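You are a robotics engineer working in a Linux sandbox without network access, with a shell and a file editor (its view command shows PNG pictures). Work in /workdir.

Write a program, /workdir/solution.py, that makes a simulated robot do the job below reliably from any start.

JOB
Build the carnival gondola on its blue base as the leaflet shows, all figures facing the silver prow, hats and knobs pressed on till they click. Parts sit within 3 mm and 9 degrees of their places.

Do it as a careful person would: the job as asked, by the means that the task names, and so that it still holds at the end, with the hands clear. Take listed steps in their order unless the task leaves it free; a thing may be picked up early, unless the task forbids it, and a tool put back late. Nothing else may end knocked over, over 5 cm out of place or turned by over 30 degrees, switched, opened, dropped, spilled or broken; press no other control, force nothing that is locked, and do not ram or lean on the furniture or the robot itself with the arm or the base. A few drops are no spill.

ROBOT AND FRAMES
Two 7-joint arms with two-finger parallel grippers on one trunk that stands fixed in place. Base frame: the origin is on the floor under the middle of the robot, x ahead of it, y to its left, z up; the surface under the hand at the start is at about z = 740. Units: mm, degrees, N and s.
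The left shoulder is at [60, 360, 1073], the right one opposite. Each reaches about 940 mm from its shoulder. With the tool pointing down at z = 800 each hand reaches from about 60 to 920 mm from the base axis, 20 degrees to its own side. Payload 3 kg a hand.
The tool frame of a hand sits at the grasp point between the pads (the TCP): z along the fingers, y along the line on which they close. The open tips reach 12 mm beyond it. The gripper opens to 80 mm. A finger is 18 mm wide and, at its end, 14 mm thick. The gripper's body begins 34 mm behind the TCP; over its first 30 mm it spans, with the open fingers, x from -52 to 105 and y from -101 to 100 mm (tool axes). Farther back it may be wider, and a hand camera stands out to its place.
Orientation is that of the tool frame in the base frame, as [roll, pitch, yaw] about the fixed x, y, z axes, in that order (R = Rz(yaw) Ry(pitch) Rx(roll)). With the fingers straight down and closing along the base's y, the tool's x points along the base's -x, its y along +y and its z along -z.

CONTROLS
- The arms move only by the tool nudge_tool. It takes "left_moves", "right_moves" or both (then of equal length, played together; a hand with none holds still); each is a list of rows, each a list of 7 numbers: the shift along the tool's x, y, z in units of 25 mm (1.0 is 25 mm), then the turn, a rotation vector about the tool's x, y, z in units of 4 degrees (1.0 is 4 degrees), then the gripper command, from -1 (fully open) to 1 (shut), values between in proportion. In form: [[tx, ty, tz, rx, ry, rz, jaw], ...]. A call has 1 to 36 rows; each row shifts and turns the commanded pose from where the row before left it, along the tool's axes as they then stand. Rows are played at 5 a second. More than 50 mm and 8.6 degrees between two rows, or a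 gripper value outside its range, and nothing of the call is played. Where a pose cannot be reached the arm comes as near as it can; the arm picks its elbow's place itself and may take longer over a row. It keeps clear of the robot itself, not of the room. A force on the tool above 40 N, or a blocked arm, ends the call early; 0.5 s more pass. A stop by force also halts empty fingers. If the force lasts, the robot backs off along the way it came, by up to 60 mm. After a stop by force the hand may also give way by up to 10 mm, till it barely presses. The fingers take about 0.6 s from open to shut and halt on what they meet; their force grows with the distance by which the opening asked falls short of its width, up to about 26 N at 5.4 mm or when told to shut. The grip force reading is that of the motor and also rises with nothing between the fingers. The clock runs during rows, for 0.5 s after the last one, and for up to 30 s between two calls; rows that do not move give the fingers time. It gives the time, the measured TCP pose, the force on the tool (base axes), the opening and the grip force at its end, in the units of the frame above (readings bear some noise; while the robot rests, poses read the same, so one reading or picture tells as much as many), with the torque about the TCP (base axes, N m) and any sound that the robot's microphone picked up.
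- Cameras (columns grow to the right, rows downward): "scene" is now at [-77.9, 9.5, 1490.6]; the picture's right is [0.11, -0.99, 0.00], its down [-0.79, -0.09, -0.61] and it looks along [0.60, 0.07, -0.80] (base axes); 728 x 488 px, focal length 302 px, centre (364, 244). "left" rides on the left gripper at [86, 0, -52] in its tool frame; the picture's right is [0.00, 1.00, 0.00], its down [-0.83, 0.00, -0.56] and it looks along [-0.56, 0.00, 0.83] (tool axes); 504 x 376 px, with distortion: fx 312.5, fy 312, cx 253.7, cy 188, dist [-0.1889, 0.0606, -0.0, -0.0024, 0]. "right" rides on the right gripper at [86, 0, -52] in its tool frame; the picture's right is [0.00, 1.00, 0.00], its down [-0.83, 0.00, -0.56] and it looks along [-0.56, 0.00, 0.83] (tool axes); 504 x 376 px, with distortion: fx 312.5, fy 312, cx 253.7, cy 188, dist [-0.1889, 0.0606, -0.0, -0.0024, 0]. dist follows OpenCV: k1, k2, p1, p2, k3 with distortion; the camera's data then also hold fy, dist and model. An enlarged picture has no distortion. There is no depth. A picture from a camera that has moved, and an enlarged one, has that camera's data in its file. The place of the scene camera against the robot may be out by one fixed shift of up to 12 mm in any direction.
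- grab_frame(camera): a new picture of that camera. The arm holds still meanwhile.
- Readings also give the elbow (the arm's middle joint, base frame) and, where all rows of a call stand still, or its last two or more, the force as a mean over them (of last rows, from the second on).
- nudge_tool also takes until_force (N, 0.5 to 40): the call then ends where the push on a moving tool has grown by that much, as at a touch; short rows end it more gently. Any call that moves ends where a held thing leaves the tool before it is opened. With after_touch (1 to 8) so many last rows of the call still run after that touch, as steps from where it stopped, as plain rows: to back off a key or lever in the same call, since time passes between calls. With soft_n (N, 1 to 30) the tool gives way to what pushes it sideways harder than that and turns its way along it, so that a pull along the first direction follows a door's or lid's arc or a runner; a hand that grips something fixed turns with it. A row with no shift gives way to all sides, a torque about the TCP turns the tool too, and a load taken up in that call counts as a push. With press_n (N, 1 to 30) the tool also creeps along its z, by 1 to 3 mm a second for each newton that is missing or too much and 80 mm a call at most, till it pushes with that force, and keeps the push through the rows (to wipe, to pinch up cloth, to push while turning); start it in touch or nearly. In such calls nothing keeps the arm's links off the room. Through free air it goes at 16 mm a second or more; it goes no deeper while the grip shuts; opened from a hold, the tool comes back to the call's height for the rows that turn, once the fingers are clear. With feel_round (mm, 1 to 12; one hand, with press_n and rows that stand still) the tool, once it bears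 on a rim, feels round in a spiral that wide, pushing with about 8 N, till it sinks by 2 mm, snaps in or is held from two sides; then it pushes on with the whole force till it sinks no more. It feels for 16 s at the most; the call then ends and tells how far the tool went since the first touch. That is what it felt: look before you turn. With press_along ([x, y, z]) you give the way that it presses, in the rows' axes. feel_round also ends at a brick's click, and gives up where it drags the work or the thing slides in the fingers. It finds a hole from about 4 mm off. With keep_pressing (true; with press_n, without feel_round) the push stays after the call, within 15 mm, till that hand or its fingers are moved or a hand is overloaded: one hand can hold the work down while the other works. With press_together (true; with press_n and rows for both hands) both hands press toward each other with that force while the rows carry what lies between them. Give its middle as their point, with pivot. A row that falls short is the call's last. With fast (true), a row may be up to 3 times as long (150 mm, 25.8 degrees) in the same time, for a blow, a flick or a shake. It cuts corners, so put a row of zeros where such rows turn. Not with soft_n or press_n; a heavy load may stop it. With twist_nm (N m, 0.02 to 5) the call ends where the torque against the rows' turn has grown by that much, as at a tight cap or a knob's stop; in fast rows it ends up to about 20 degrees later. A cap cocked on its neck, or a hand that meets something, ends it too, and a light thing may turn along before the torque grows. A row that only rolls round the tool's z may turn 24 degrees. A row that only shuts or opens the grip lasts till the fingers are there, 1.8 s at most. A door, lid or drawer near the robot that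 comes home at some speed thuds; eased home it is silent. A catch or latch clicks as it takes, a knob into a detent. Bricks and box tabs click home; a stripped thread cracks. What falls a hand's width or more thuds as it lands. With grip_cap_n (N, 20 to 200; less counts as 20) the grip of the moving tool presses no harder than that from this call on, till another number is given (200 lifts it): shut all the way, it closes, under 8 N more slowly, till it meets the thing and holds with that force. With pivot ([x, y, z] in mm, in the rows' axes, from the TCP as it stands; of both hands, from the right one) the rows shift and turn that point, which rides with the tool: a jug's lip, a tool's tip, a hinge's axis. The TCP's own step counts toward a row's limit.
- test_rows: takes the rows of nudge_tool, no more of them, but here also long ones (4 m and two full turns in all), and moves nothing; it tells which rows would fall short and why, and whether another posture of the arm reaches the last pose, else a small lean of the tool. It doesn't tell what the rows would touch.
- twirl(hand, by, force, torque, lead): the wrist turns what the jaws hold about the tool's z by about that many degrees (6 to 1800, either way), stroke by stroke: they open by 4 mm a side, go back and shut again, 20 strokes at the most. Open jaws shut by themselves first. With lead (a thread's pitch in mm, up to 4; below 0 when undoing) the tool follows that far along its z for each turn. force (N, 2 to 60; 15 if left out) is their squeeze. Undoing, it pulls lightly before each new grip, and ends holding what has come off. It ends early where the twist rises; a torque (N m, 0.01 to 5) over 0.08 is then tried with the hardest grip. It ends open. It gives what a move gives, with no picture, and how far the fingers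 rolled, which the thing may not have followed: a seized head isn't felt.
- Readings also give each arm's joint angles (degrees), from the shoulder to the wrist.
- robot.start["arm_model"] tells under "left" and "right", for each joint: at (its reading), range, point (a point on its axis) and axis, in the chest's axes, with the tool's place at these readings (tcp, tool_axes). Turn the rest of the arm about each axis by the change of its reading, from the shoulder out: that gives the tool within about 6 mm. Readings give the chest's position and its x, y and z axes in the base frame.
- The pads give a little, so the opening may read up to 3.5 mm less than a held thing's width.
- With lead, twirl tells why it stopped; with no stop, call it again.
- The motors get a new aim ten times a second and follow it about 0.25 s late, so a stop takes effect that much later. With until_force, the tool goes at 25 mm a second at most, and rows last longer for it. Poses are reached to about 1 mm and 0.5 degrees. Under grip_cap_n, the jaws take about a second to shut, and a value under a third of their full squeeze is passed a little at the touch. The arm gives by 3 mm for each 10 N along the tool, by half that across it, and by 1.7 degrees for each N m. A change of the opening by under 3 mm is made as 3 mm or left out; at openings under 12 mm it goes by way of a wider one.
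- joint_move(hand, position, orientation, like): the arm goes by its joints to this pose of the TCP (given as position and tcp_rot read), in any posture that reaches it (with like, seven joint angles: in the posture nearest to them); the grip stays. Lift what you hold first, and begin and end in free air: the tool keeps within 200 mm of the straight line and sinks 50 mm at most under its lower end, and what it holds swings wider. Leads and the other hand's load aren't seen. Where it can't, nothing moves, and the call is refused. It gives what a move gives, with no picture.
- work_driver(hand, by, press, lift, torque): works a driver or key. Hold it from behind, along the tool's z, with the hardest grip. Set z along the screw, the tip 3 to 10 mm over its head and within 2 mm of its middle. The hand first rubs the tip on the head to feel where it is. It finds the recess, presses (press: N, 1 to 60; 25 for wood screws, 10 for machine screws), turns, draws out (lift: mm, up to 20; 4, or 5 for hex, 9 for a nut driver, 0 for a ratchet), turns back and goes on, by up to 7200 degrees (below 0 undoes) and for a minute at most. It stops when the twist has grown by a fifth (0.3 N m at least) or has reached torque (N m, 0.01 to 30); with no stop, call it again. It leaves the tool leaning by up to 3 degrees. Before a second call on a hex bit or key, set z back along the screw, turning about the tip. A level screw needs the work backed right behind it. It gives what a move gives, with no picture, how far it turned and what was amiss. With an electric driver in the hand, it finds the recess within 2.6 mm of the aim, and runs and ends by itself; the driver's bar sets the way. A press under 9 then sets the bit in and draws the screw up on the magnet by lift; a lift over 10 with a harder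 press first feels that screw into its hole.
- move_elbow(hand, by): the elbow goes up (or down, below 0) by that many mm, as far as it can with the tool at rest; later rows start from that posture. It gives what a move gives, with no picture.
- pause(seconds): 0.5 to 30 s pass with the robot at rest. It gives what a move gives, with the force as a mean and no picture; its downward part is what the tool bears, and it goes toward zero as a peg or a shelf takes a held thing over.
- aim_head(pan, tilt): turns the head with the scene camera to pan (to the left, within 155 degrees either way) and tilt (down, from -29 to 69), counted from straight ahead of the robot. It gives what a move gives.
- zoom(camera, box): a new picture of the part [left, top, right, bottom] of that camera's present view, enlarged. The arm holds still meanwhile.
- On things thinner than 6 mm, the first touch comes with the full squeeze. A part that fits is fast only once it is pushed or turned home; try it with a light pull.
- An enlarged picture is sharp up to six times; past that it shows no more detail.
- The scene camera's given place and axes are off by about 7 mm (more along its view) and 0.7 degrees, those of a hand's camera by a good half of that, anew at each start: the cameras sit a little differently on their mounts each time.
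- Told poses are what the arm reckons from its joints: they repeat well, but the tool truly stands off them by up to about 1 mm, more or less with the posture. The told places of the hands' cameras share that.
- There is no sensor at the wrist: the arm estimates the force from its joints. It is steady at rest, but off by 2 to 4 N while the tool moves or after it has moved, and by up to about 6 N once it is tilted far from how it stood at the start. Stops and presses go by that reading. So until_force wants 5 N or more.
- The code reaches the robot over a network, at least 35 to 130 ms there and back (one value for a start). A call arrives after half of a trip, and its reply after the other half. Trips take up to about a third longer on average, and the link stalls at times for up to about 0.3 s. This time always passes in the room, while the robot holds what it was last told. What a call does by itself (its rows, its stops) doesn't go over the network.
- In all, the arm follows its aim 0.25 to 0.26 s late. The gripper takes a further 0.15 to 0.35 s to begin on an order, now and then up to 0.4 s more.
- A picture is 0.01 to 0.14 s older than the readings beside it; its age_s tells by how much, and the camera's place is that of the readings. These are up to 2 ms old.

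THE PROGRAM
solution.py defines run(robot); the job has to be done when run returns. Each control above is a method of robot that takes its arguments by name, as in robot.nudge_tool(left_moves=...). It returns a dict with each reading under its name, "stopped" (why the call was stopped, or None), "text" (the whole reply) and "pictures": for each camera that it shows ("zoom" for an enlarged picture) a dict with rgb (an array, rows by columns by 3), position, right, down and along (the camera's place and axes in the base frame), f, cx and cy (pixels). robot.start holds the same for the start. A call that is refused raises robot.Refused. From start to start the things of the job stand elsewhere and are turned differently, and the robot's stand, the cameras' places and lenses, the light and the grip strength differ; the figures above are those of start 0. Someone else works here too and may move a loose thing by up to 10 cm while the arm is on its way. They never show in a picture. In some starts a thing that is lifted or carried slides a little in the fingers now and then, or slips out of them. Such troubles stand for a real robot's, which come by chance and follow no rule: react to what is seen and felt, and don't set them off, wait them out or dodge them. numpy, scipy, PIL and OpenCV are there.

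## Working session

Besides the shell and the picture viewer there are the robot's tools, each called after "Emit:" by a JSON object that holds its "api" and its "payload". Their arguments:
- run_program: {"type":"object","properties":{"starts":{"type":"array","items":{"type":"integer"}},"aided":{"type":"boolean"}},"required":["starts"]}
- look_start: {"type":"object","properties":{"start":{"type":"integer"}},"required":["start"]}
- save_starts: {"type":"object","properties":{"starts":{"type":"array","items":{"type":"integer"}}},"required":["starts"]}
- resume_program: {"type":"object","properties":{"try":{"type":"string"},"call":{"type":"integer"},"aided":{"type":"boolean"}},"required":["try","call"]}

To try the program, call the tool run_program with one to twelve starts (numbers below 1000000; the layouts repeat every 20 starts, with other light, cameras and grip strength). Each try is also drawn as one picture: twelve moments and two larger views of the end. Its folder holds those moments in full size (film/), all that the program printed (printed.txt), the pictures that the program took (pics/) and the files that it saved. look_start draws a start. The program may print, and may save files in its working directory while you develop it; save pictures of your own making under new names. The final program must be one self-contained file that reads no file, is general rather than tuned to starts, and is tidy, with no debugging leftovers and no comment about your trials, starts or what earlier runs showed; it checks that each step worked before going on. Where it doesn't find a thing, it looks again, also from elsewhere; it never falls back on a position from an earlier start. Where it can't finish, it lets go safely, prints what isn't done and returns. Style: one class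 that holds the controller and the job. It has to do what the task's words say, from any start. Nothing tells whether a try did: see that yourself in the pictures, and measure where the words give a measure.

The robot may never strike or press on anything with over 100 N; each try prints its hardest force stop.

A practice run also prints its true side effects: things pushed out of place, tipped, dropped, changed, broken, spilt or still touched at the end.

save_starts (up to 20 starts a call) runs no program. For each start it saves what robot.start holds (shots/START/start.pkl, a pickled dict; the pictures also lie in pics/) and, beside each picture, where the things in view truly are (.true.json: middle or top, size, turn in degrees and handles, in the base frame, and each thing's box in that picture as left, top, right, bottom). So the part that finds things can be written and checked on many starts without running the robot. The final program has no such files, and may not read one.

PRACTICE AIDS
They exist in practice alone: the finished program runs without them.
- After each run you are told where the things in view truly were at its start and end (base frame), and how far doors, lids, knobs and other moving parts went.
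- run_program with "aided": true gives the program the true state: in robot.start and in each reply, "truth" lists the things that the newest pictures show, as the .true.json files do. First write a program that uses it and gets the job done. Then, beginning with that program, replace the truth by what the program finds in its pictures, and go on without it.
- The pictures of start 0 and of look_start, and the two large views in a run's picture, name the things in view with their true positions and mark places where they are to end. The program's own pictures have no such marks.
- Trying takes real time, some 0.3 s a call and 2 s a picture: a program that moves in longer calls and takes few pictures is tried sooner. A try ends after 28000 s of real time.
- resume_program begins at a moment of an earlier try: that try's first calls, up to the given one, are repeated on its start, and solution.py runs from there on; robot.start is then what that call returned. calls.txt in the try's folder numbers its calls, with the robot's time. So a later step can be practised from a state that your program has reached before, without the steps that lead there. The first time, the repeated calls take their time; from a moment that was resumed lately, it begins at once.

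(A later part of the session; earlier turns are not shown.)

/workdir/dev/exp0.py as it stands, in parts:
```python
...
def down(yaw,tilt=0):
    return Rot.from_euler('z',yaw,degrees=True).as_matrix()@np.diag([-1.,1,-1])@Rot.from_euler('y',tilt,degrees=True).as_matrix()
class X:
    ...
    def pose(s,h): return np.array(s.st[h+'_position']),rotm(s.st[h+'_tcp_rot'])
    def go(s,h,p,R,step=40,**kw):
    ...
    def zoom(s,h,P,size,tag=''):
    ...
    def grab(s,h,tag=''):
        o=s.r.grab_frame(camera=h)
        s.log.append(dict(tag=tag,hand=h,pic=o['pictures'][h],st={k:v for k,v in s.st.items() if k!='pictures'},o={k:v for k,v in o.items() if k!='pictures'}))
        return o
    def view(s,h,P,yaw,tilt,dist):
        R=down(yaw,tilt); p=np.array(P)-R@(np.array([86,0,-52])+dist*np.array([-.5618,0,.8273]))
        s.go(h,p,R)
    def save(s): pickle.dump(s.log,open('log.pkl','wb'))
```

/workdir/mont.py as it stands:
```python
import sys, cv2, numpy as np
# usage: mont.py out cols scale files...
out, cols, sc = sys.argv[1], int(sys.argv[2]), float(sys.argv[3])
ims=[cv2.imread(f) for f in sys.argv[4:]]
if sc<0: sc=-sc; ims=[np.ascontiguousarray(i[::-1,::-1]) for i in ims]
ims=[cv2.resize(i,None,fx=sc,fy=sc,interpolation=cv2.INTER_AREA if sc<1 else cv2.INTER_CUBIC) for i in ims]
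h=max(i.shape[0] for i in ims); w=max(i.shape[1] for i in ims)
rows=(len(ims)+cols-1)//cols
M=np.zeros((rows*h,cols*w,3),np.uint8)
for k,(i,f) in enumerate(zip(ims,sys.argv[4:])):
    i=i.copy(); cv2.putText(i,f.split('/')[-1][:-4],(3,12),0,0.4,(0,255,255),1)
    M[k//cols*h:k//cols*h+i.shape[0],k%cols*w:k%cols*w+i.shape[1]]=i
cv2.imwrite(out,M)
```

View /tmp/m.png

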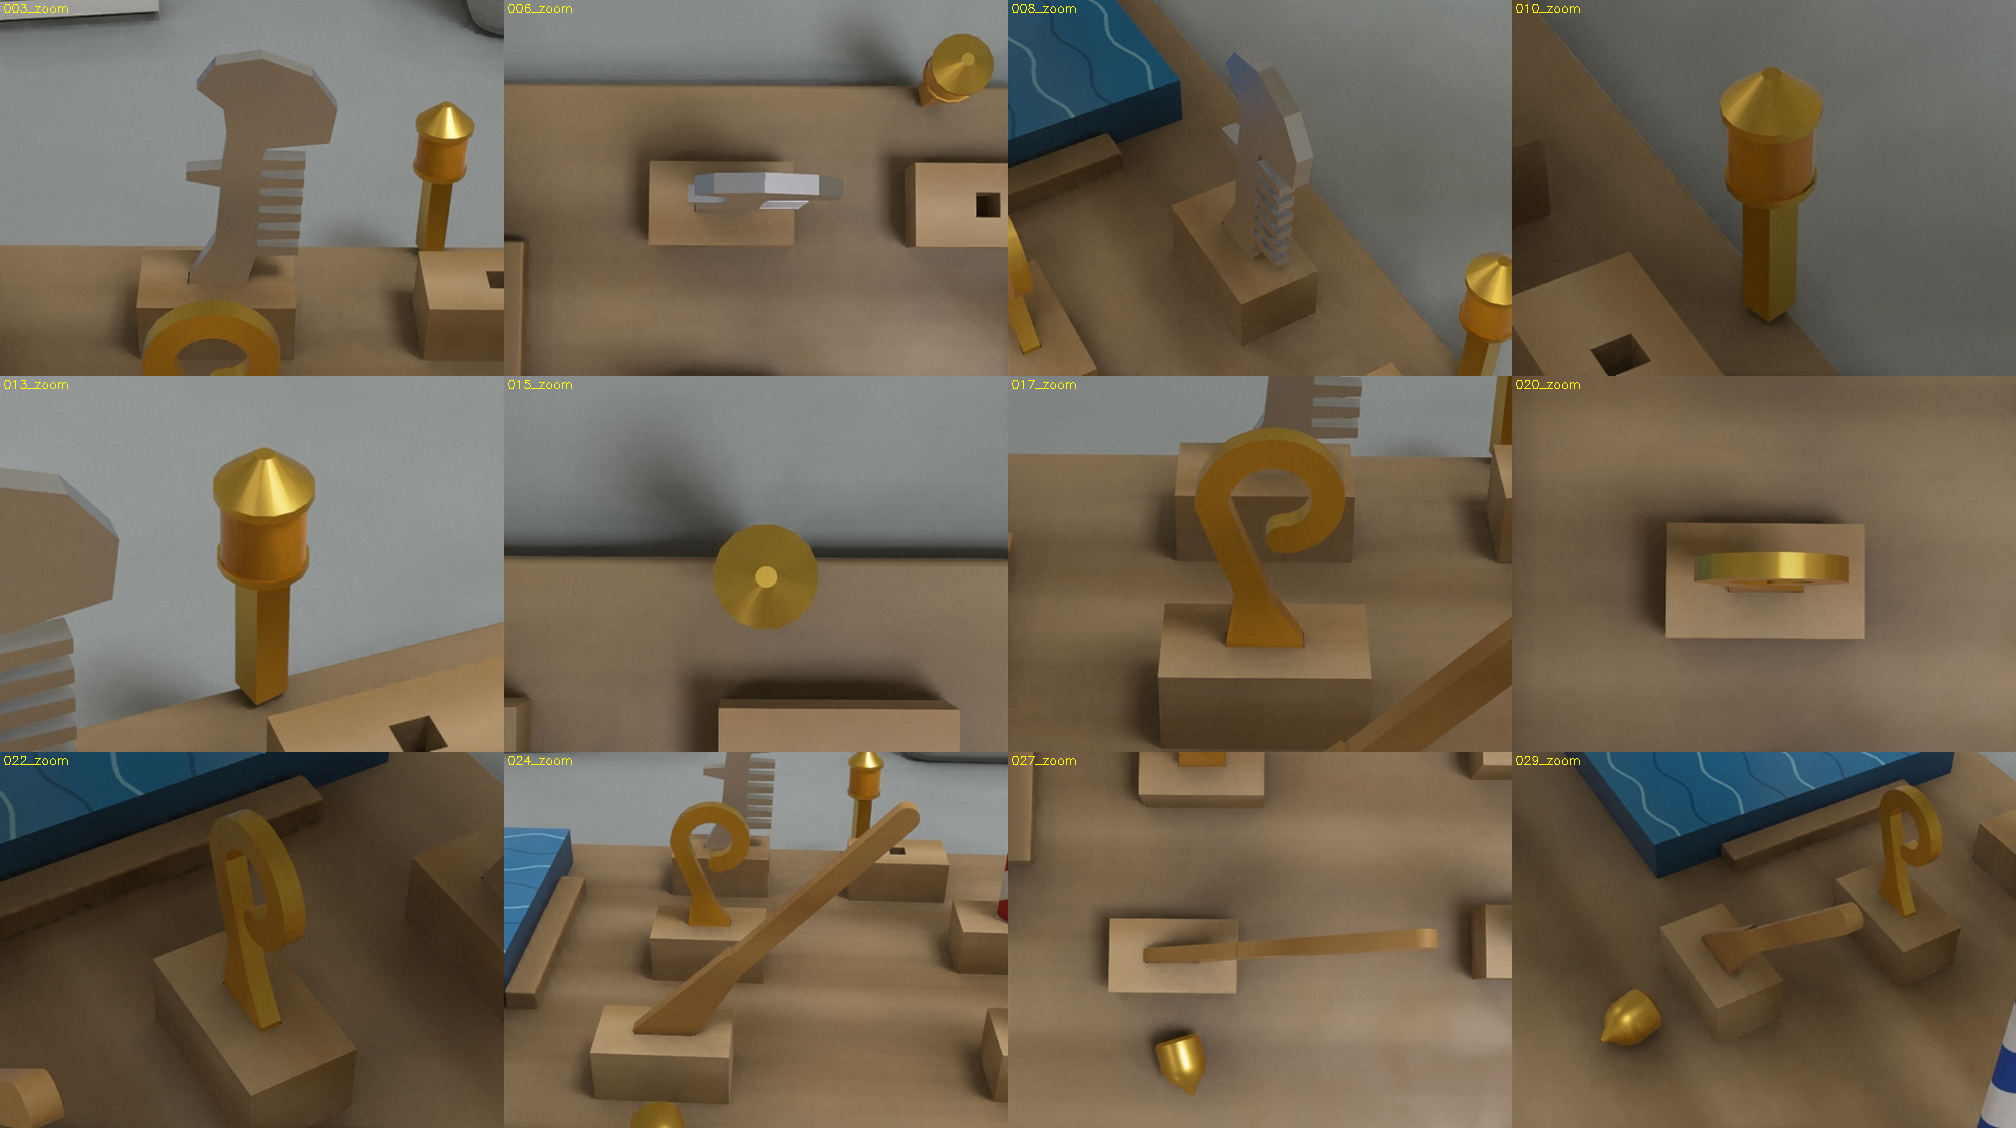

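View /tmp/m2.png

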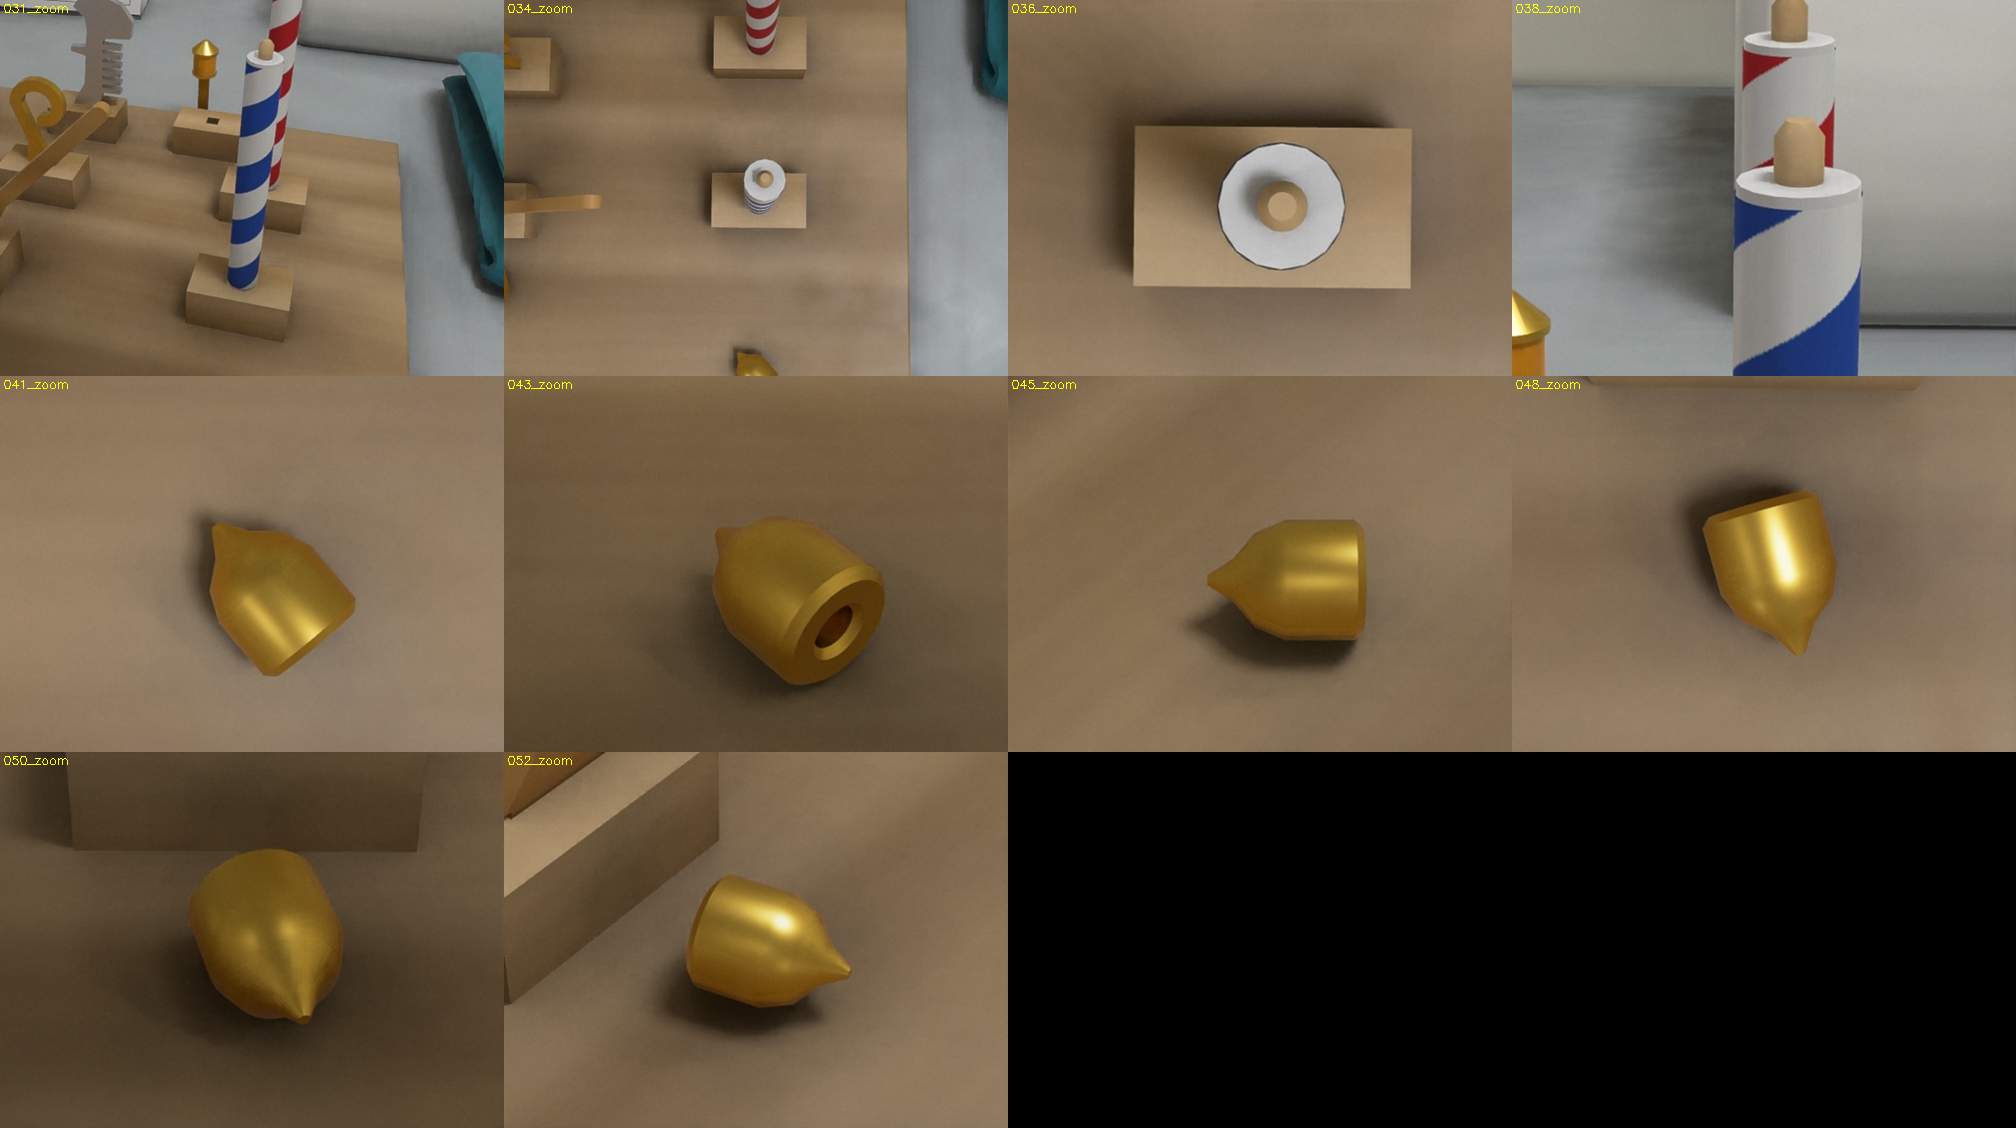

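```bash
cd /workdir; F=(runs/004_start2/pics/*zoom.png); python3 - "${F[@]:22:26}" <<'E'
import sys,cv2,numpy as np
ims=[]
for f in sys.argv[1:]:
    i=np.ascontiguousarray(cv2.imread(f)[::-1,::-1][:,110:394]); cv2.putText(i,f.split('/')[-1][:3],(3,12),0,0.4,(0,255,255),1); ims.append(i)
ims+= [np.zeros_like(ims[0])]*2
cv2.imwrite('/tmp/m.png',np.vstack([np.hstack(ims[k*7:k*7+7]) for k in range(4)]))
E
```

```text
(no output)
```

View /tmp/m.png

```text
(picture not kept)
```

```bash
cd /workdir
cat dev/exp0.py > solution.py; cat >> solution.py <<'E'
def run(robot):
    x=X(robot)
    try:
        B=np.array([533,-20,765.]); H=np.array([396,-20,780.])
        x.go('left',[450,380,1050],down(0))
        for h,sg in (('right',-1),('left',1)):
            x.go(h,[520,-20,900],down(0))
            for w in (80,50,20,2):
                x.jaw[h]=1-w/40
                x.st=robot.nudge_tool(**{h+'_moves':[[0,0,0,0,0,0,x.jaw[h]]]*2})
                print(x.st[h+'_position'],x.st[h+'_tcp_rot'],x.st[h+'_width'])
                x.grab(h,'fing')
                for s in (-1,1): 
                    p,R=x.pose(h); x.zoom(h,p+R@[0,s*(w/2+7),3],32,'fing')
            x.jaw[h]=-1
            for yaw,tilt,d in [(0,0,300),(-sg*90,0,300),(-sg*170,0,300),(sg*70,0,300),(0,34,300),(-sg*90,-25,280),(-sg*45,20,200)]:
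                x.view(h,B,yaw,tilt,d); x.grab(h,'base')
                x.zoom(h,B+[25,0,0],130,'base')
            for y in (-110,-35,40,110):
                x.view(h,H+[0,y,0],0,34,220); x.zoom(h,H+[0,y,0],75,'hull')
            x.view(h,H,0,34,330); x.grab(h,'hull')
            x.view(h,H,-sg*90,0,250); x.grab(h,'hull'); x.zoom(h,H+[0,10,0],90,'hull')
            x.view(h,H,-sg*175,-15,300); x.grab(h,'hull'); x.zoom(h,H+[0,80,0],130,'hull'); x.zoom(h,H+[0,-80,0],130,'hull')
            x.view(h,B,-sg*90,0,300)
            x.view(h,B+[-42,140,0],0,34,200); x.zoom(h,B+[-42,140,0],70,'base')
            x.go(h,[520,-20,900],down(-sg*90))
            for step,n in ((0,3),(.1,6),(-.1,6),(.5,3),(-.5,3)):
                for i in range(n):
                    x.st=robot.nudge_tool(**{h+'_moves':[[step/25,0,0,0,0,0,-1]]})
                    print(step,x.st[h+'_position'],x.st[h+'_tcp_rot'],x.st[h+'_wrist_force'],x.st[h+'_joint angles'])
            x.go(h,[450,sg*380,1050],down(0))
    finally:
        x.save()
        print(' '*3000)
E
```

```text
(no output)
```

Emit:
{"api": "run_program", "payload": {"starts": [2]}}

```text
start 2: the program ran to its end; ended at 125 s after 163 calls; force stops 0; side effects: none; picture: runs/005_start2/film.png
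truly, at the start (base frame, mm): gondola hull middle [396.0, -20.0, 773.0], turned -90.0 degrees; red seat middle [417.0, 293.0, 772.0], turned -96.0 degrees; pink lady figure middle [435.0, 333.0, 776.0], turned 91.0 degrees; purple gentleman figure middle [328.0, 161.0, 776.0], turned 84.0 degrees; striped gondolier figure middle [339.0, 77.0, 776.0], turned -129.0 degrees; silver prow comb middle [583.0, -270.0, 793.0], turned -90.0 degrees; gold stern curl middle [523.0, -261.0, 783.0], turned -90.0 degrees; wooden oar middle [463.0, -280.0, 797.0], turned -90.0 degrees; little lantern middle [615.0, -318.0, 775.0], turned -77.0 degrees; red striped pole middle [533.0, -365.0, 810.0], turned -90.0 degrees; blue striped pole middle [468.0, -365.0, 810.0], turned -90.0 degrees; straw hat middle [600.0, 244.0, 756.0], turned 1.0 degrees; black hat middle [533.0, 329.0, 757.0], turned -90.0 degrees; gold knob middle [399.0, -363.0, 758.0], turned 32.0 degrees; gold knob middle [429.0, -255.0, 758.0], turned -157.0 degrees; canal base middle [533.0, -20.0, 763.0], turned -90.0 degrees
truly, at the end (base frame, mm): gondola hull middle [396.0, -20.0, 773.0], turned -90.0 degrees; red seat middle [417.0, 293.0, 772.0], turned -96.0 degrees; pink lady figure middle [435.0, 333.0, 776.0], turned 91.0 degrees; purple gentleman figure middle [328.0, 161.0, 776.0], turned 84.0 degrees; striped gondolier figure middle [339.0, 77.0, 776.0], turned -129.0 degrees; silver prow comb middle [583.0, -270.0, 793.0], turned -90.0 degrees; gold stern curl middle [523.0, -261.0, 783.0], turned -90.0 degrees; wooden oar middle [463.0, -280.0, 797.0], turned -90.0 degrees; little lantern middle [615.0, -318.0, 775.0], turned -77.0 degrees; red striped pole middle [533.0, -365.0, 810.0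], turned -90.0 degrees; blue striped pole middle [468.0, -365.0, 810.0], turned -90.0 degrees; straw hat middle [600.0, 244.0, 756.0], turned 1.0 degrees; black hat middle [533.0, 329.0, 757.0], turned -90.0 degrees; gold knob middle [399.0, -363.0, 758.0], turned 32.0 degrees; gold knob middle [429.0, -255.0, 758.0], turned -157.0 degrees; folded teal t-shirt middle [613.0, -555.0, 771.0], turned -89.0 degrees
```

```bash
cd /workdir; grep -v -E "^zoom" runs/005_start2/printed.txt | cut -c1-130 | sed -n '2,42p'; python3 - <<'E'
import pickle,cv2,numpy as np
L=pickle.load(open('runs/005_start2/log.pkl','rb'))
def m(idx,out,cols):
    ims=[]
    for k in idx:
        i=np.ascontiguousarray(L[k]['pic']['rgb'][::-1,::-1,::-1]); cv2.putText(i,str(k),(3,12),0,0.4,(0,255,255),1); ims.append(i)
    while len(ims)%cols: ims.append(np.zeros_like(ims[0]))
    cv2.imwrite(out,np.vstack([np.hstack(ims[k:k+cols]) for k in range(0,len(ims),cols)]))
m([k for k,l in enumerate(L) if l['tag']=='hull' and l['hand']=='right']+[36,21,1,2,7,10],'/tmp/m.png',4)
print(L[0]['o'].keys(), L[1]['o'].keys())
E
```

```text
go right [520. -20. 900.] err [ 0.2  0.8 -0.1] [ 0.2  0.2 -0. ] None 3.5 [0.7, -1.8, 0.6] [] 1.31
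[519.6, -19.7, 899.8] [-180.0, -0.1, -179.9] 80.0
[519.6, -19.7, 899.8] [-180.0, -0.1, -179.9] 49.9
[519.6, -19.7, 899.8] [-180.0, -0.1, -179.9] 20.0
[519.6, -19.7, 899.8] [-180.0, -0.1, -179.9] 2.1
go right [450.5 -20.  961.2] err [ 0.04  0.2  -0.49] [-0.2 -0.2  0.1] None 11.1 [-1.0, -2.0, 0.2] [] 1.15
go right [ 533.  -102.5  961.2] err [-0.6   0.24  0.31] [-0.2  0.4  0. ] None 14.2 [-0.6, -1.5, 0.2] [] 2.1
go right [614.3 -34.3 961.2] err [ 0.91 -0.27  0.21] [ 0.1 -0.  -0.1] None 17.3 [0.6, -0.3, -0.9] [] 1.98
go right [504.8  57.6 961.2] err [0.33 0.84 2.01] [-0.1  0.2  0.2] None 21.1 [-1.7, -1.4, 0.0] [] 2.59
go right [574.3 -20.  973.8] err [-66.68  73.8  -10.5 ] [-19.88 -27.87  64.44] None 22.4 [-0.6, -0.3, 0.6] [] 0.86
go right [ 533.  -160.5  897.7] err [-25.5  212.14  64.82] [ 32.19   8.78 154.06] None 23.3 [-1.3, -0.6, 0.7] [] 0.63
go right [542.9 -10.1 880.6] err [-35.52  61.98  81.87] [-20.44 -11.11 110.17] None 24.2 [-1.2, -0.3, 0.3] [] 0.61
go right [ 437.5 -130.   908.8] err [ 69.87 181.9   53.7 ] [-19.85 -27.94  64.56] None 25.1 [-1.2, -0.3, 0.4] [] 0.58
go right [437.5 -55.  908.8] err [ 69.87 106.9   53.7 ] [-19.85 -27.94  64.56] None 25.9 [-1.2, -0.3, 0.5] [] 0.56
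go right [437.5  20.  908.8] err [69.87 31.9  53.7 ] [-19.85 -27.94  64.56] None 26.7 [-1.2, -0.3, 0.4] [] 0.5
go right [437.5  90.  908.8] err [ 69.87 -38.1   53.7 ] [-19.85 -27.94  64.56] None 27.6 [-1.3, -0.3, 0.4] [] 0.51
go right [ 437.2  -20.  1018.8] err [ 70.21  71.9  -56.31] [-19.85 -27.94  64.56] None 28.4 [-1.3, -0.2, 0.4] [] 0.57
go right [396.  -74.4 934.8] err [111.4  126.35  27.67] [ -2.05   1.85 156.76] None 29.2 [-1.3, -0.3, 0.5] [] 0.58
go right [526.  -31.4 948.1] err [-0.11 -0.23 -0.84] [-0.07 -0.    0.1 ] None 32.9 [0.0, -0.7, -0.5] [] 2.38
go right [ 533.  -102.5  961.2] err [0.1  0.24 0.21] [-0.1 -0.   0.2] None 35.9 [-0.4, -2.5, 1.1] [] 2.12
go right [532.6 120.  873.8] err [-0.89 -0.6   0.9 ] [ 0.22 -0.1  -0.33] None 38.9 [2.0, -1.9, 0.9] [] 2.13
go right [520. -20. 900.] err [-0.8  0.7 -0.1] [ 0.2 -0.  -0.1] None 41.9 [0.5, -0.9, -1.2] [] 1.91
0 [519.2, -18.8, 899.5] [-179.9, 0.0, -90.1] [0.6, -1.0, -1.5] [-33.7, 63.0, 81.0, 117.0, -68.9, 70.7, -12.3]
0 [519.3, -18.8, 899.5] [-179.9, 0.0, -90.1] [0.6, -1.1, -1.6] [-33.7, 63.0, 81.0, 117.0, -68.9, 70.7, -12.3]
0 [519.3, -18.8, 899.5] [-179.9, 0.0, -90.1] [0.6, -1.1, -1.7] [-33.7, 63.0, 81.0, 117.0, -68.9, 70.7, -12.3]
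0.1 [519.3, -18.8, 899.5] [-179.9, 0.0, -90.1] [0.6, -1.1, -1.6] [-33.7, 63.0, 81.0, 117.0, -68.9, 70.7, -12.3]
0.1 [519.3, -18.8, 899.5] [-179.9, 0.0, -90.1] [0.5, -1.1, -1.7] [-33.7, 63.0, 81.0, 117.0, -68.9, 70.7, -12.3]
0.1 [519.3, -18.8, 899.5] [-179.9, 0.0, -90.1] [0.6, -1.1, -1.6] [-33.7, 63.0, 81.0, 117.0, -68.9, 70.7, -12.3]
0.1 [519.2, -19.8, 899.6] [-179.9, 0.0, -90.1] [0.6, -1.1, -1.4] [-33.9, 62.9, 81.1, 117.2, -68.9, 70.7, -12.4]
0.1 [519.2, -19.8, 899.6] [-179.9, 0.0, -90.1] [0.6, -1.1, -1.5] [-33.9, 62.9, 81.1, 117.2, -68.9, 70.7, -12.4]
0.1 [519.2, -19.8, 899.5] [-179.9, 0.0, -90.1] [0.6, -1.0, -1.4] [-33.9, 62.9, 81.1, 117.2, -68.9, 70.7, -12.4]
-0.1 [519.2, -19.8, 899.5] [-179.9, 0.0, -90.1] [0.5, -1.0, -1.4] [-33.9, 62.9, 81.1, 117.2, -68.9, 70.7, -12.4]
-0.1 [519.2, -19.8, 899.5] [-179.9, 0.0, -90.1] [0.7, -1.1, -1.5] [-33.9, 62.9, 81.1, 117.2, -68.9, 70.7, -12.4]
-0.1 [519.2, -19.8, 899.5] [-179.9, 0.0, -90.1] [0.6, -1.1, -1.4] [-33.9, 62.9, 81.1, 117.2, -68.9, 70.7, -12.4]
-0.1 [519.2, -19.8, 899.5] [-179.9, 0.0, -90.1] [0.6, -1.1, -1.5] [-33.9, 62.9, 81.1, 117.2, -68.9, 70.7, -12.4]
-0.1 [519.1, -18.8, 899.3] [-179.9, 0.0, -90.1] [0.6, -1.0, -1.3] [-33.7, 62.9, 81.0, 117.0, -68.9, 70.7, -12.3]
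-0.1 [519.2, -19.0, 899.2] [-179.9, 0.0, -90.1] [0.6, -1.2, -1.2] [-33.7, 62.9, 81.0, 117.0, -68.9, 70.7, -12.3]
0.5 [519.2, -19.7, 899.1] [-179.9, 0.0, -90.1] [0.6, -1.0, -1.4] [-33.9, 62.9, 81.0, 117.2, -68.9, 70.7, -12.4]
0.5 [519.2, -19.8, 899.2] [-179.9, 0.0, -90.1] [0.5, -1.0, -1.4] [-33.9, 62.9, 81.0, 117.2, -68.9, 70.7, -12.4]
0.5 [519.9, -21.1, 899.2] [-179.9, 0.0, -90.1] [0.3, -0.7, -1.3] [-34.0, 62.9, 81.0, 117.2, -68.9, 70.7, -12.5]
-0.5 [519.4, -20.5, 899.4] [-179.9, 0.0, -90.1] [0.2, -1.2, -1.7] [-33.9, 62.9, 81.0, 117.2, -68.8, 70.6, -12.4]
dict_keys(['stopped', 'text', 'taken']) dict_keys(['stopped', 'text', '2.88 times; it has an f, cx and cy of its own'])
```

View /tmp/m.png

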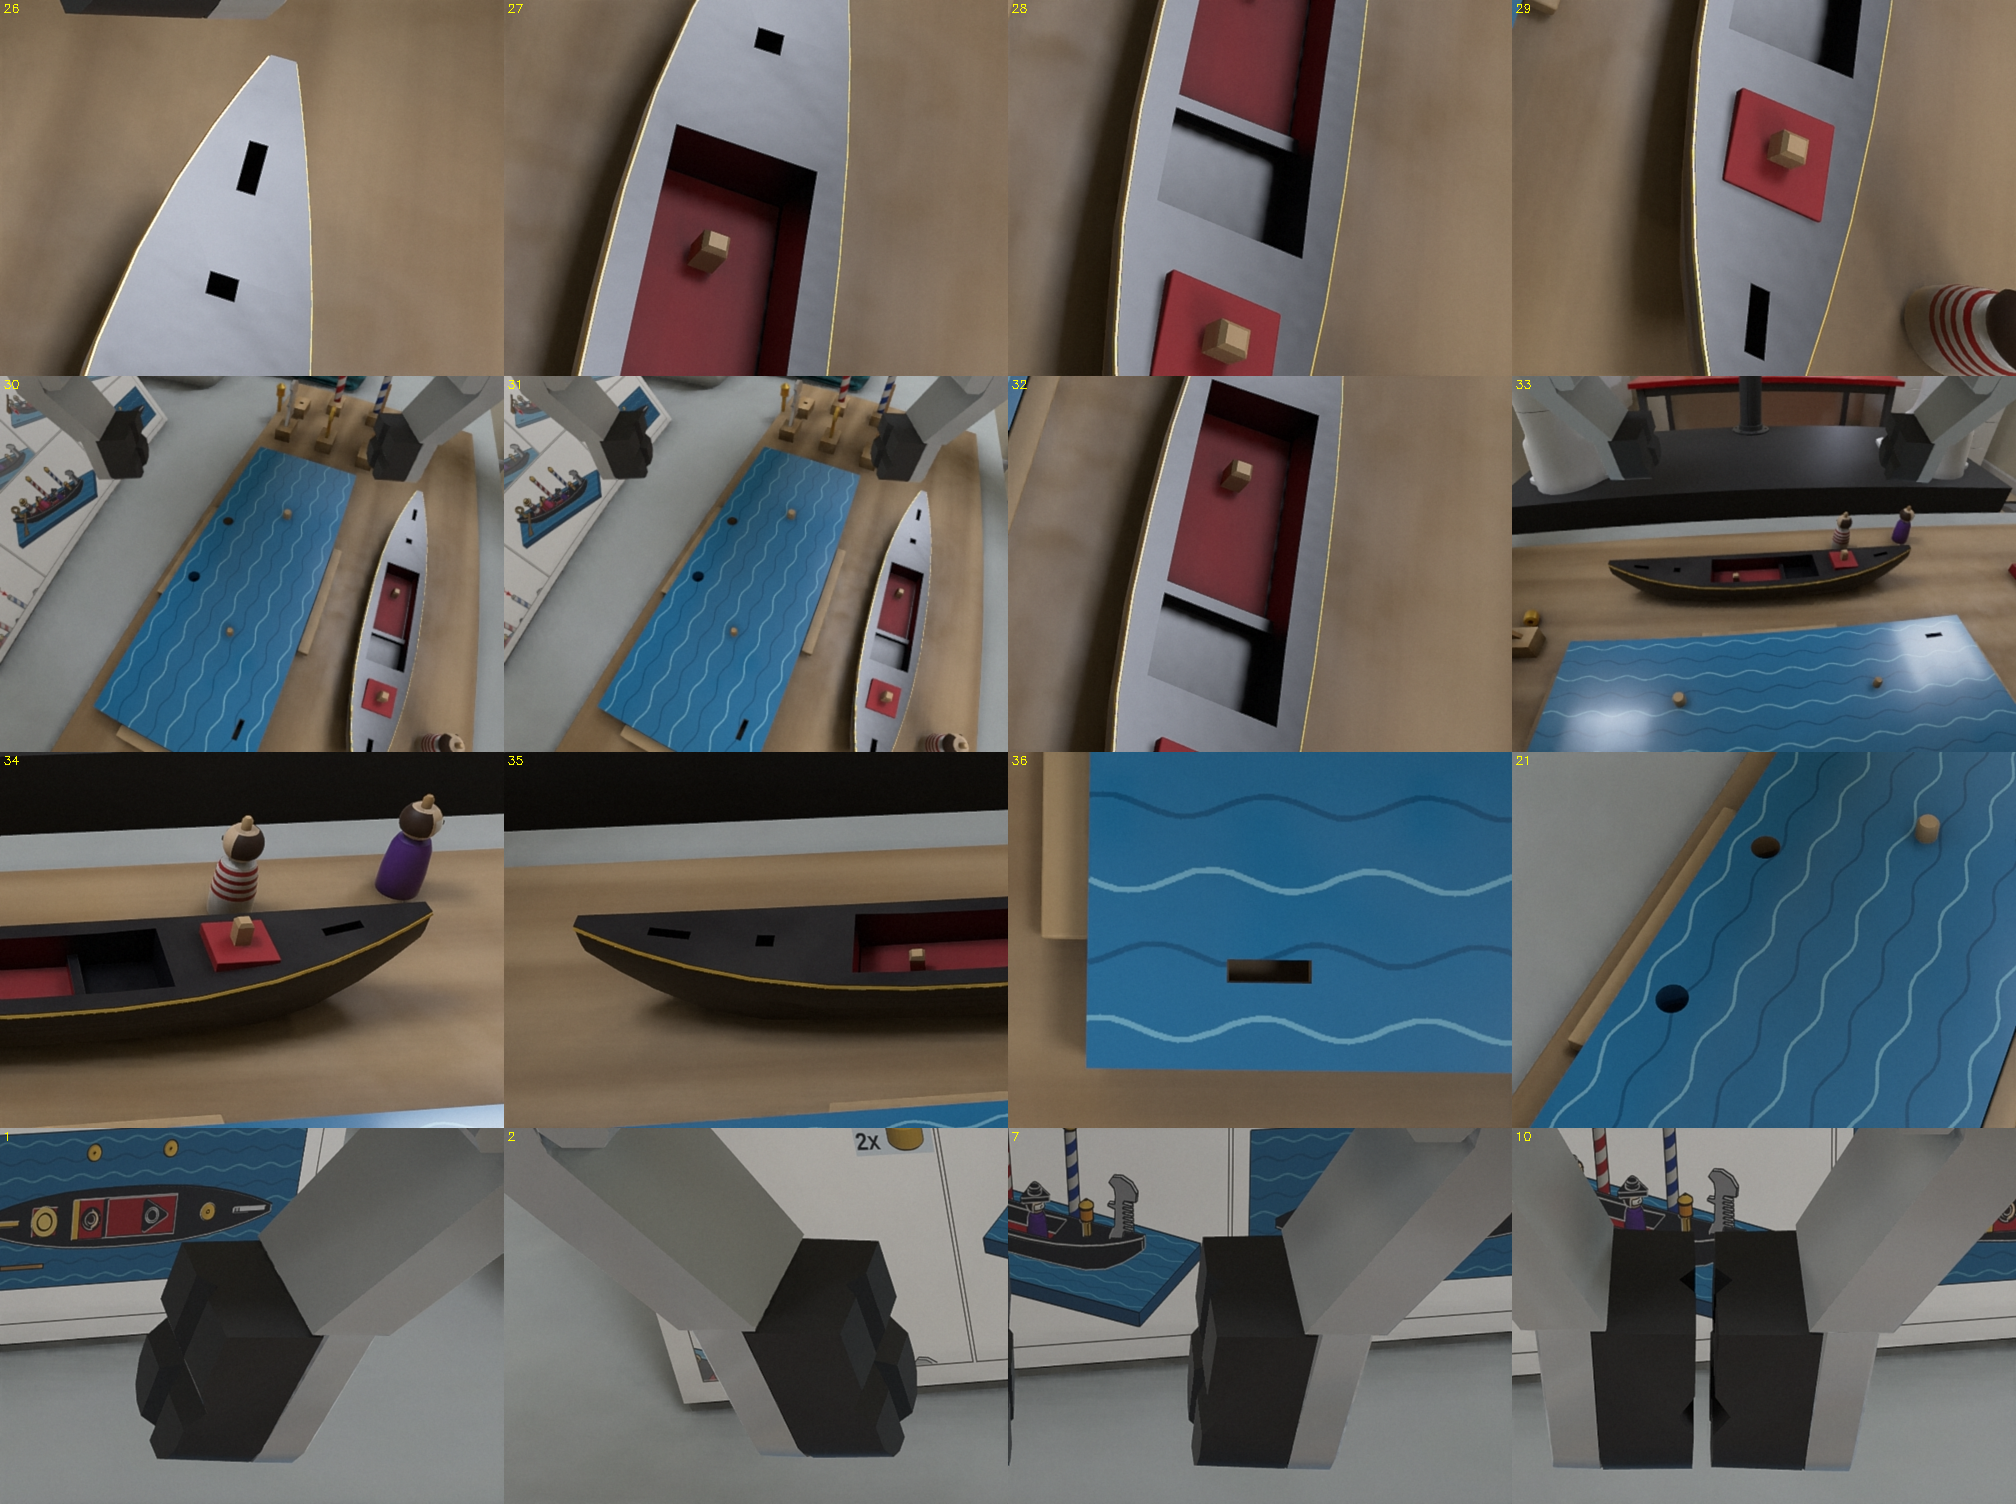

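```bash
cd /workdir
python3 - <<'E'
import pickle
L=pickle.load(open('runs/005_start2/log.pkl','rb'))
for k in (12,14,16,18,20,33): print(L[k]['st']['right_joint angles'])
print(L[20]['st']['text'])
E
cat >> dev/exp0.py <<'E'
class Arm:
    def __init__(s,m,chest):
        s.q0=np.radians(m['at']); s.lim=np.radians(m['range']); s.pt=np.array(m['point'])+chest; s.ax=np.array(m['axis']); s.ax/=np.linalg.norm(s.ax,axis=1)[:,None]
        s.p=np.array(m['tcp'])+chest; s.R=Rot.from_matrix(np.array(m['tool_axes']).T).as_matrix()
    def fk(s,q):
        R=np.eye(3); t=np.zeros(3); P=[];A=[]
        Rs=Rot.from_rotvec(s.ax*(q-s.q0)[:,None]).as_matrix()
        for i in range(7):
            P.append(R@s.pt[i]+t); A.append(R@s.ax[i])
            t=t+R@(s.pt[i]-Rs[i]@s.pt[i]); R=R@Rs[i]
        p=R@s.p+t; A=np.array(A)
        return p,R@s.R,np.vstack([np.cross(A,p-np.array(P)).T/300,A.T])
    def ik(s,p,R,q):
        q=np.radians(q); q[2]=0
        for i in range(100):
            a,B,J=s.fk(q); e=np.r_[(p-a)/300,Rot.from_matrix(R@B.T).as_rotvec()]; J[:,2]=0
            d=J.T@np.linalg.solve(J@J.T+1e-4*np.eye(6),e); q=np.clip(q+d*min(1,.3/max(1e-9,abs(d).max())),*s.lim.T)
        return np.degrees(q)
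E
cat dev/exp0.py > solution.py; cat >> solution.py <<'E'
def run(robot):
    x=X(robot); h='right'; rng=np.random.default_rng(0)
    A=Arm(robot.start['arm_model'][h],np.array(robot.start['chest position']))
    def rows(ds,R,**kw):
        x.st=robot.nudge_tool(right_moves=[[*map(float,R.T@np.array(d)/25),0,0,0,-1] for d in ds],**kw)
    try:
      for p,yaw in (([533,-140,900],90),([583,30,920],0),([400,-300,900],40)):
        p=np.array(p,float); R=down(yaw)
        q=A.ik(p,R,[0,10,0,120,0,60,-yaw])
        t=x.st['t']
        x.st=robot.joint_move(hand=h,position=list(p),orientation=list(Rot.from_matrix(R).as_euler('xyz',degrees=True)),like=list(q))
        print('JM',q.round(1),x.st['right_joint angles'],round(x.st['t']-t,1),(A.fk(np.radians(x.st['right_joint angles']))[0]-x.pose(h)[0]).round(1))
        def rep(tag):
            a,B=x.pose(h); print(tag,(a-p).round(1),np.degrees(Rot.from_matrix(B@R.T).as_rotvec()).round(1),x.st['right_wrist_force']); return a-p
        rep('jm')
        rows([[0,0,0]]*3,R); rep('zero')
        for i in range(5):
            rows([[0,0,-2]],R); p=p+[0,0,-2]; rep('down2')
        for i in range(2):
            rows([[0,0,-.5]]*8,R); p=p+[0,0,-4]; rep('downslow')
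        for i in range(2):
            rows([[0,0,8],[0,0,0],[0,0,-4],[0,0,-2],[0,0,-2]],R); rep('updown')
        for i in range(3):
            pts=[np.zeros(3)]+[2*(1-k/12)*np.array([np.cos(k*1.57+i),np.sin(k*1.57+i),0]) for k in range(13)]
            rows(np.diff(pts,axis=0),R); e=rep('spiral')
        for j in range(2):
          d=rng.normal(size=3)*[1,1,0]; p=p+d; rows([d],R); e=rep('shift %s'%d.round(1))
          for i in range(5):
            rows([-e*.7],R); e=rep('  fb')
    finally:
        print(' '*3000)
E
```

```text
[24.9, 3.5, 16.2, 132.1, -1.4, 44.2, 42.1]
[14.3, 6.9, 14.5, 127.5, -2.8, 46.3, -59.4]
[9.7, 24.5, 23.0, 103.9, -11.5, 53.8, -132.4]
[-23.0, 64.6, 86.7, 106.9, -66.4, 79.7, -208.8]
[-19.8, 98.7, 107.3, 105.7, -92.2, 107.8, -208.8]
[-33.8, 78.0, 92.4, 106.3, -63.2, 92.1, -102.1]
t: 22.4
left_position: [450.2, 379.7, 1049.9]
left_tcp_rot: [-180.0, 0.0, 180.0]
left_wrist_force: [0.6, 0.0, -0.1]
left_moment: [-0.07, 0.04, 0.02]
left_width: 80.0
left_gripper_force: 0.0
left_joint angles: [0.9, -26.3, -3.6, 148.7, -1.9, 57.6, -1.3]
left_elbow: [-6.0, 366.0, 1393.0]
right_position: [507.6, 53.8, 963.3]
right_tcp_rot: [-179.0, -1.8, 113.3]
right_wrist_force: [-0.6, -0.3, 0.6]
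right_moment: [-0.07, 0.02, 0.06]
right_width: 80.0
right_gripper_force: 0.0
right_joint angles: [-19.8, 98.7, 107.3, 105.7, -92.2, 107.8, -208.8]
right_elbow: [383.9, -393.0, 1049.0]
right hand out of reach, approached as far as the arm can: row 1 (row 1: joint 2, 7 at its end (1 is at the shoulder); short by 5.0 mm and 4.0 degrees)
right joints allow a turn about the tool's z of: [320.0, 0.0]
chest position: [-0.1, 0.2, 1073.2]
chest axes: [[1.0, -0.0001, 0.0], [0.0001, 1.0, -0.0001], [0.0, 0.0001, 1.0]]
head pan, tilt: [-4.8, 53.9]
```

Emit:
{"api": "run_program", "payload": {"starts": [2], "aided": true}}

```text
start 2: the program ran to its end; ended at 102 s after 78 calls; force stops 0; side effects: none; picture: runs/006_start2/film.png
truly, at the start (base frame, mm): gondola hull middle [396.0, -20.0, 773.0], turned -90.0 degrees; red seat middle [417.0, 293.0, 772.0], turned -96.0 degrees; pink lady figure middle [435.0, 333.0, 776.0], turned 91.0 degrees; purple gentleman figure middle [328.0, 161.0, 776.0], turned 84.0 degrees; striped gondolier figure middle [339.0, 77.0, 776.0], turned -129.0 degrees; silver prow comb middle [583.0, -270.0, 793.0], turned -90.0 degrees; gold stern curl middle [523.0, -261.0, 783.0], turned -90.0 degrees; wooden oar middle [463.0, -280.0, 797.0], turned -90.0 degrees; little lantern middle [615.0, -318.0, 775.0], turned -77.0 degrees; red striped pole middle [533.0, -365.0, 810.0], turned -90.0 degrees; blue striped pole middle [468.0, -365.0, 810.0], turned -90.0 degrees; straw hat middle [600.0, 244.0, 756.0], turned 1.0 degrees; black hat middle [533.0, 329.0, 757.0], turned -90.0 degrees; gold knob middle [399.0, -363.0, 758.0], turned 32.0 degrees; gold knob middle [429.0, -255.0, 758.0], turned -157.0 degrees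; canal base middle [533.0, -20.0, 763.0], turned -90.0 degrees
truly, at the end (base frame, mm): gondola hull middle [396.0, -20.0, 773.0], turned -90.0 degrees; red seat middle [417.0, 293.0, 772.0], turned -96.0 degrees; pink lady figure middle [435.0, 333.0, 776.0], turned 91.0 degrees; purple gentleman figure middle [328.0, 161.0, 776.0], turned 84.0 degrees; striped gondolier figure middle [339.0, 77.0, 776.0], turned -129.0 degrees; silver prow comb middle [583.0, -270.0, 793.0], turned -90.0 degrees; gold stern curl middle [523.0, -261.0, 783.0], turned -90.0 degrees; wooden oar middle [463.0, -280.0, 797.0], turned -90.0 degrees; little lantern middle [615.0, -318.0, 775.0], turned -77.0 degrees; red striped pole middle [533.0, -365.0, 810.0], turned -90.0 degrees; blue striped pole middle [468.0, -365.0, 810.0], turned -90.0 degrees; straw hat middle [600.0, 244.0, 756.0], turned 1.0 degrees; black hat middle [533.0, 329.0, 757.0], turned -90.0 degrees; gold knob middle [399.0, -363.0, 758.0], turned 32.0 degrees; gold knob middle [429.0, -255.0, 758.0], turned -157.0 degrees; gondola work board middle [458.0, -20.0, 754.0], turned -90.0 degrees
```

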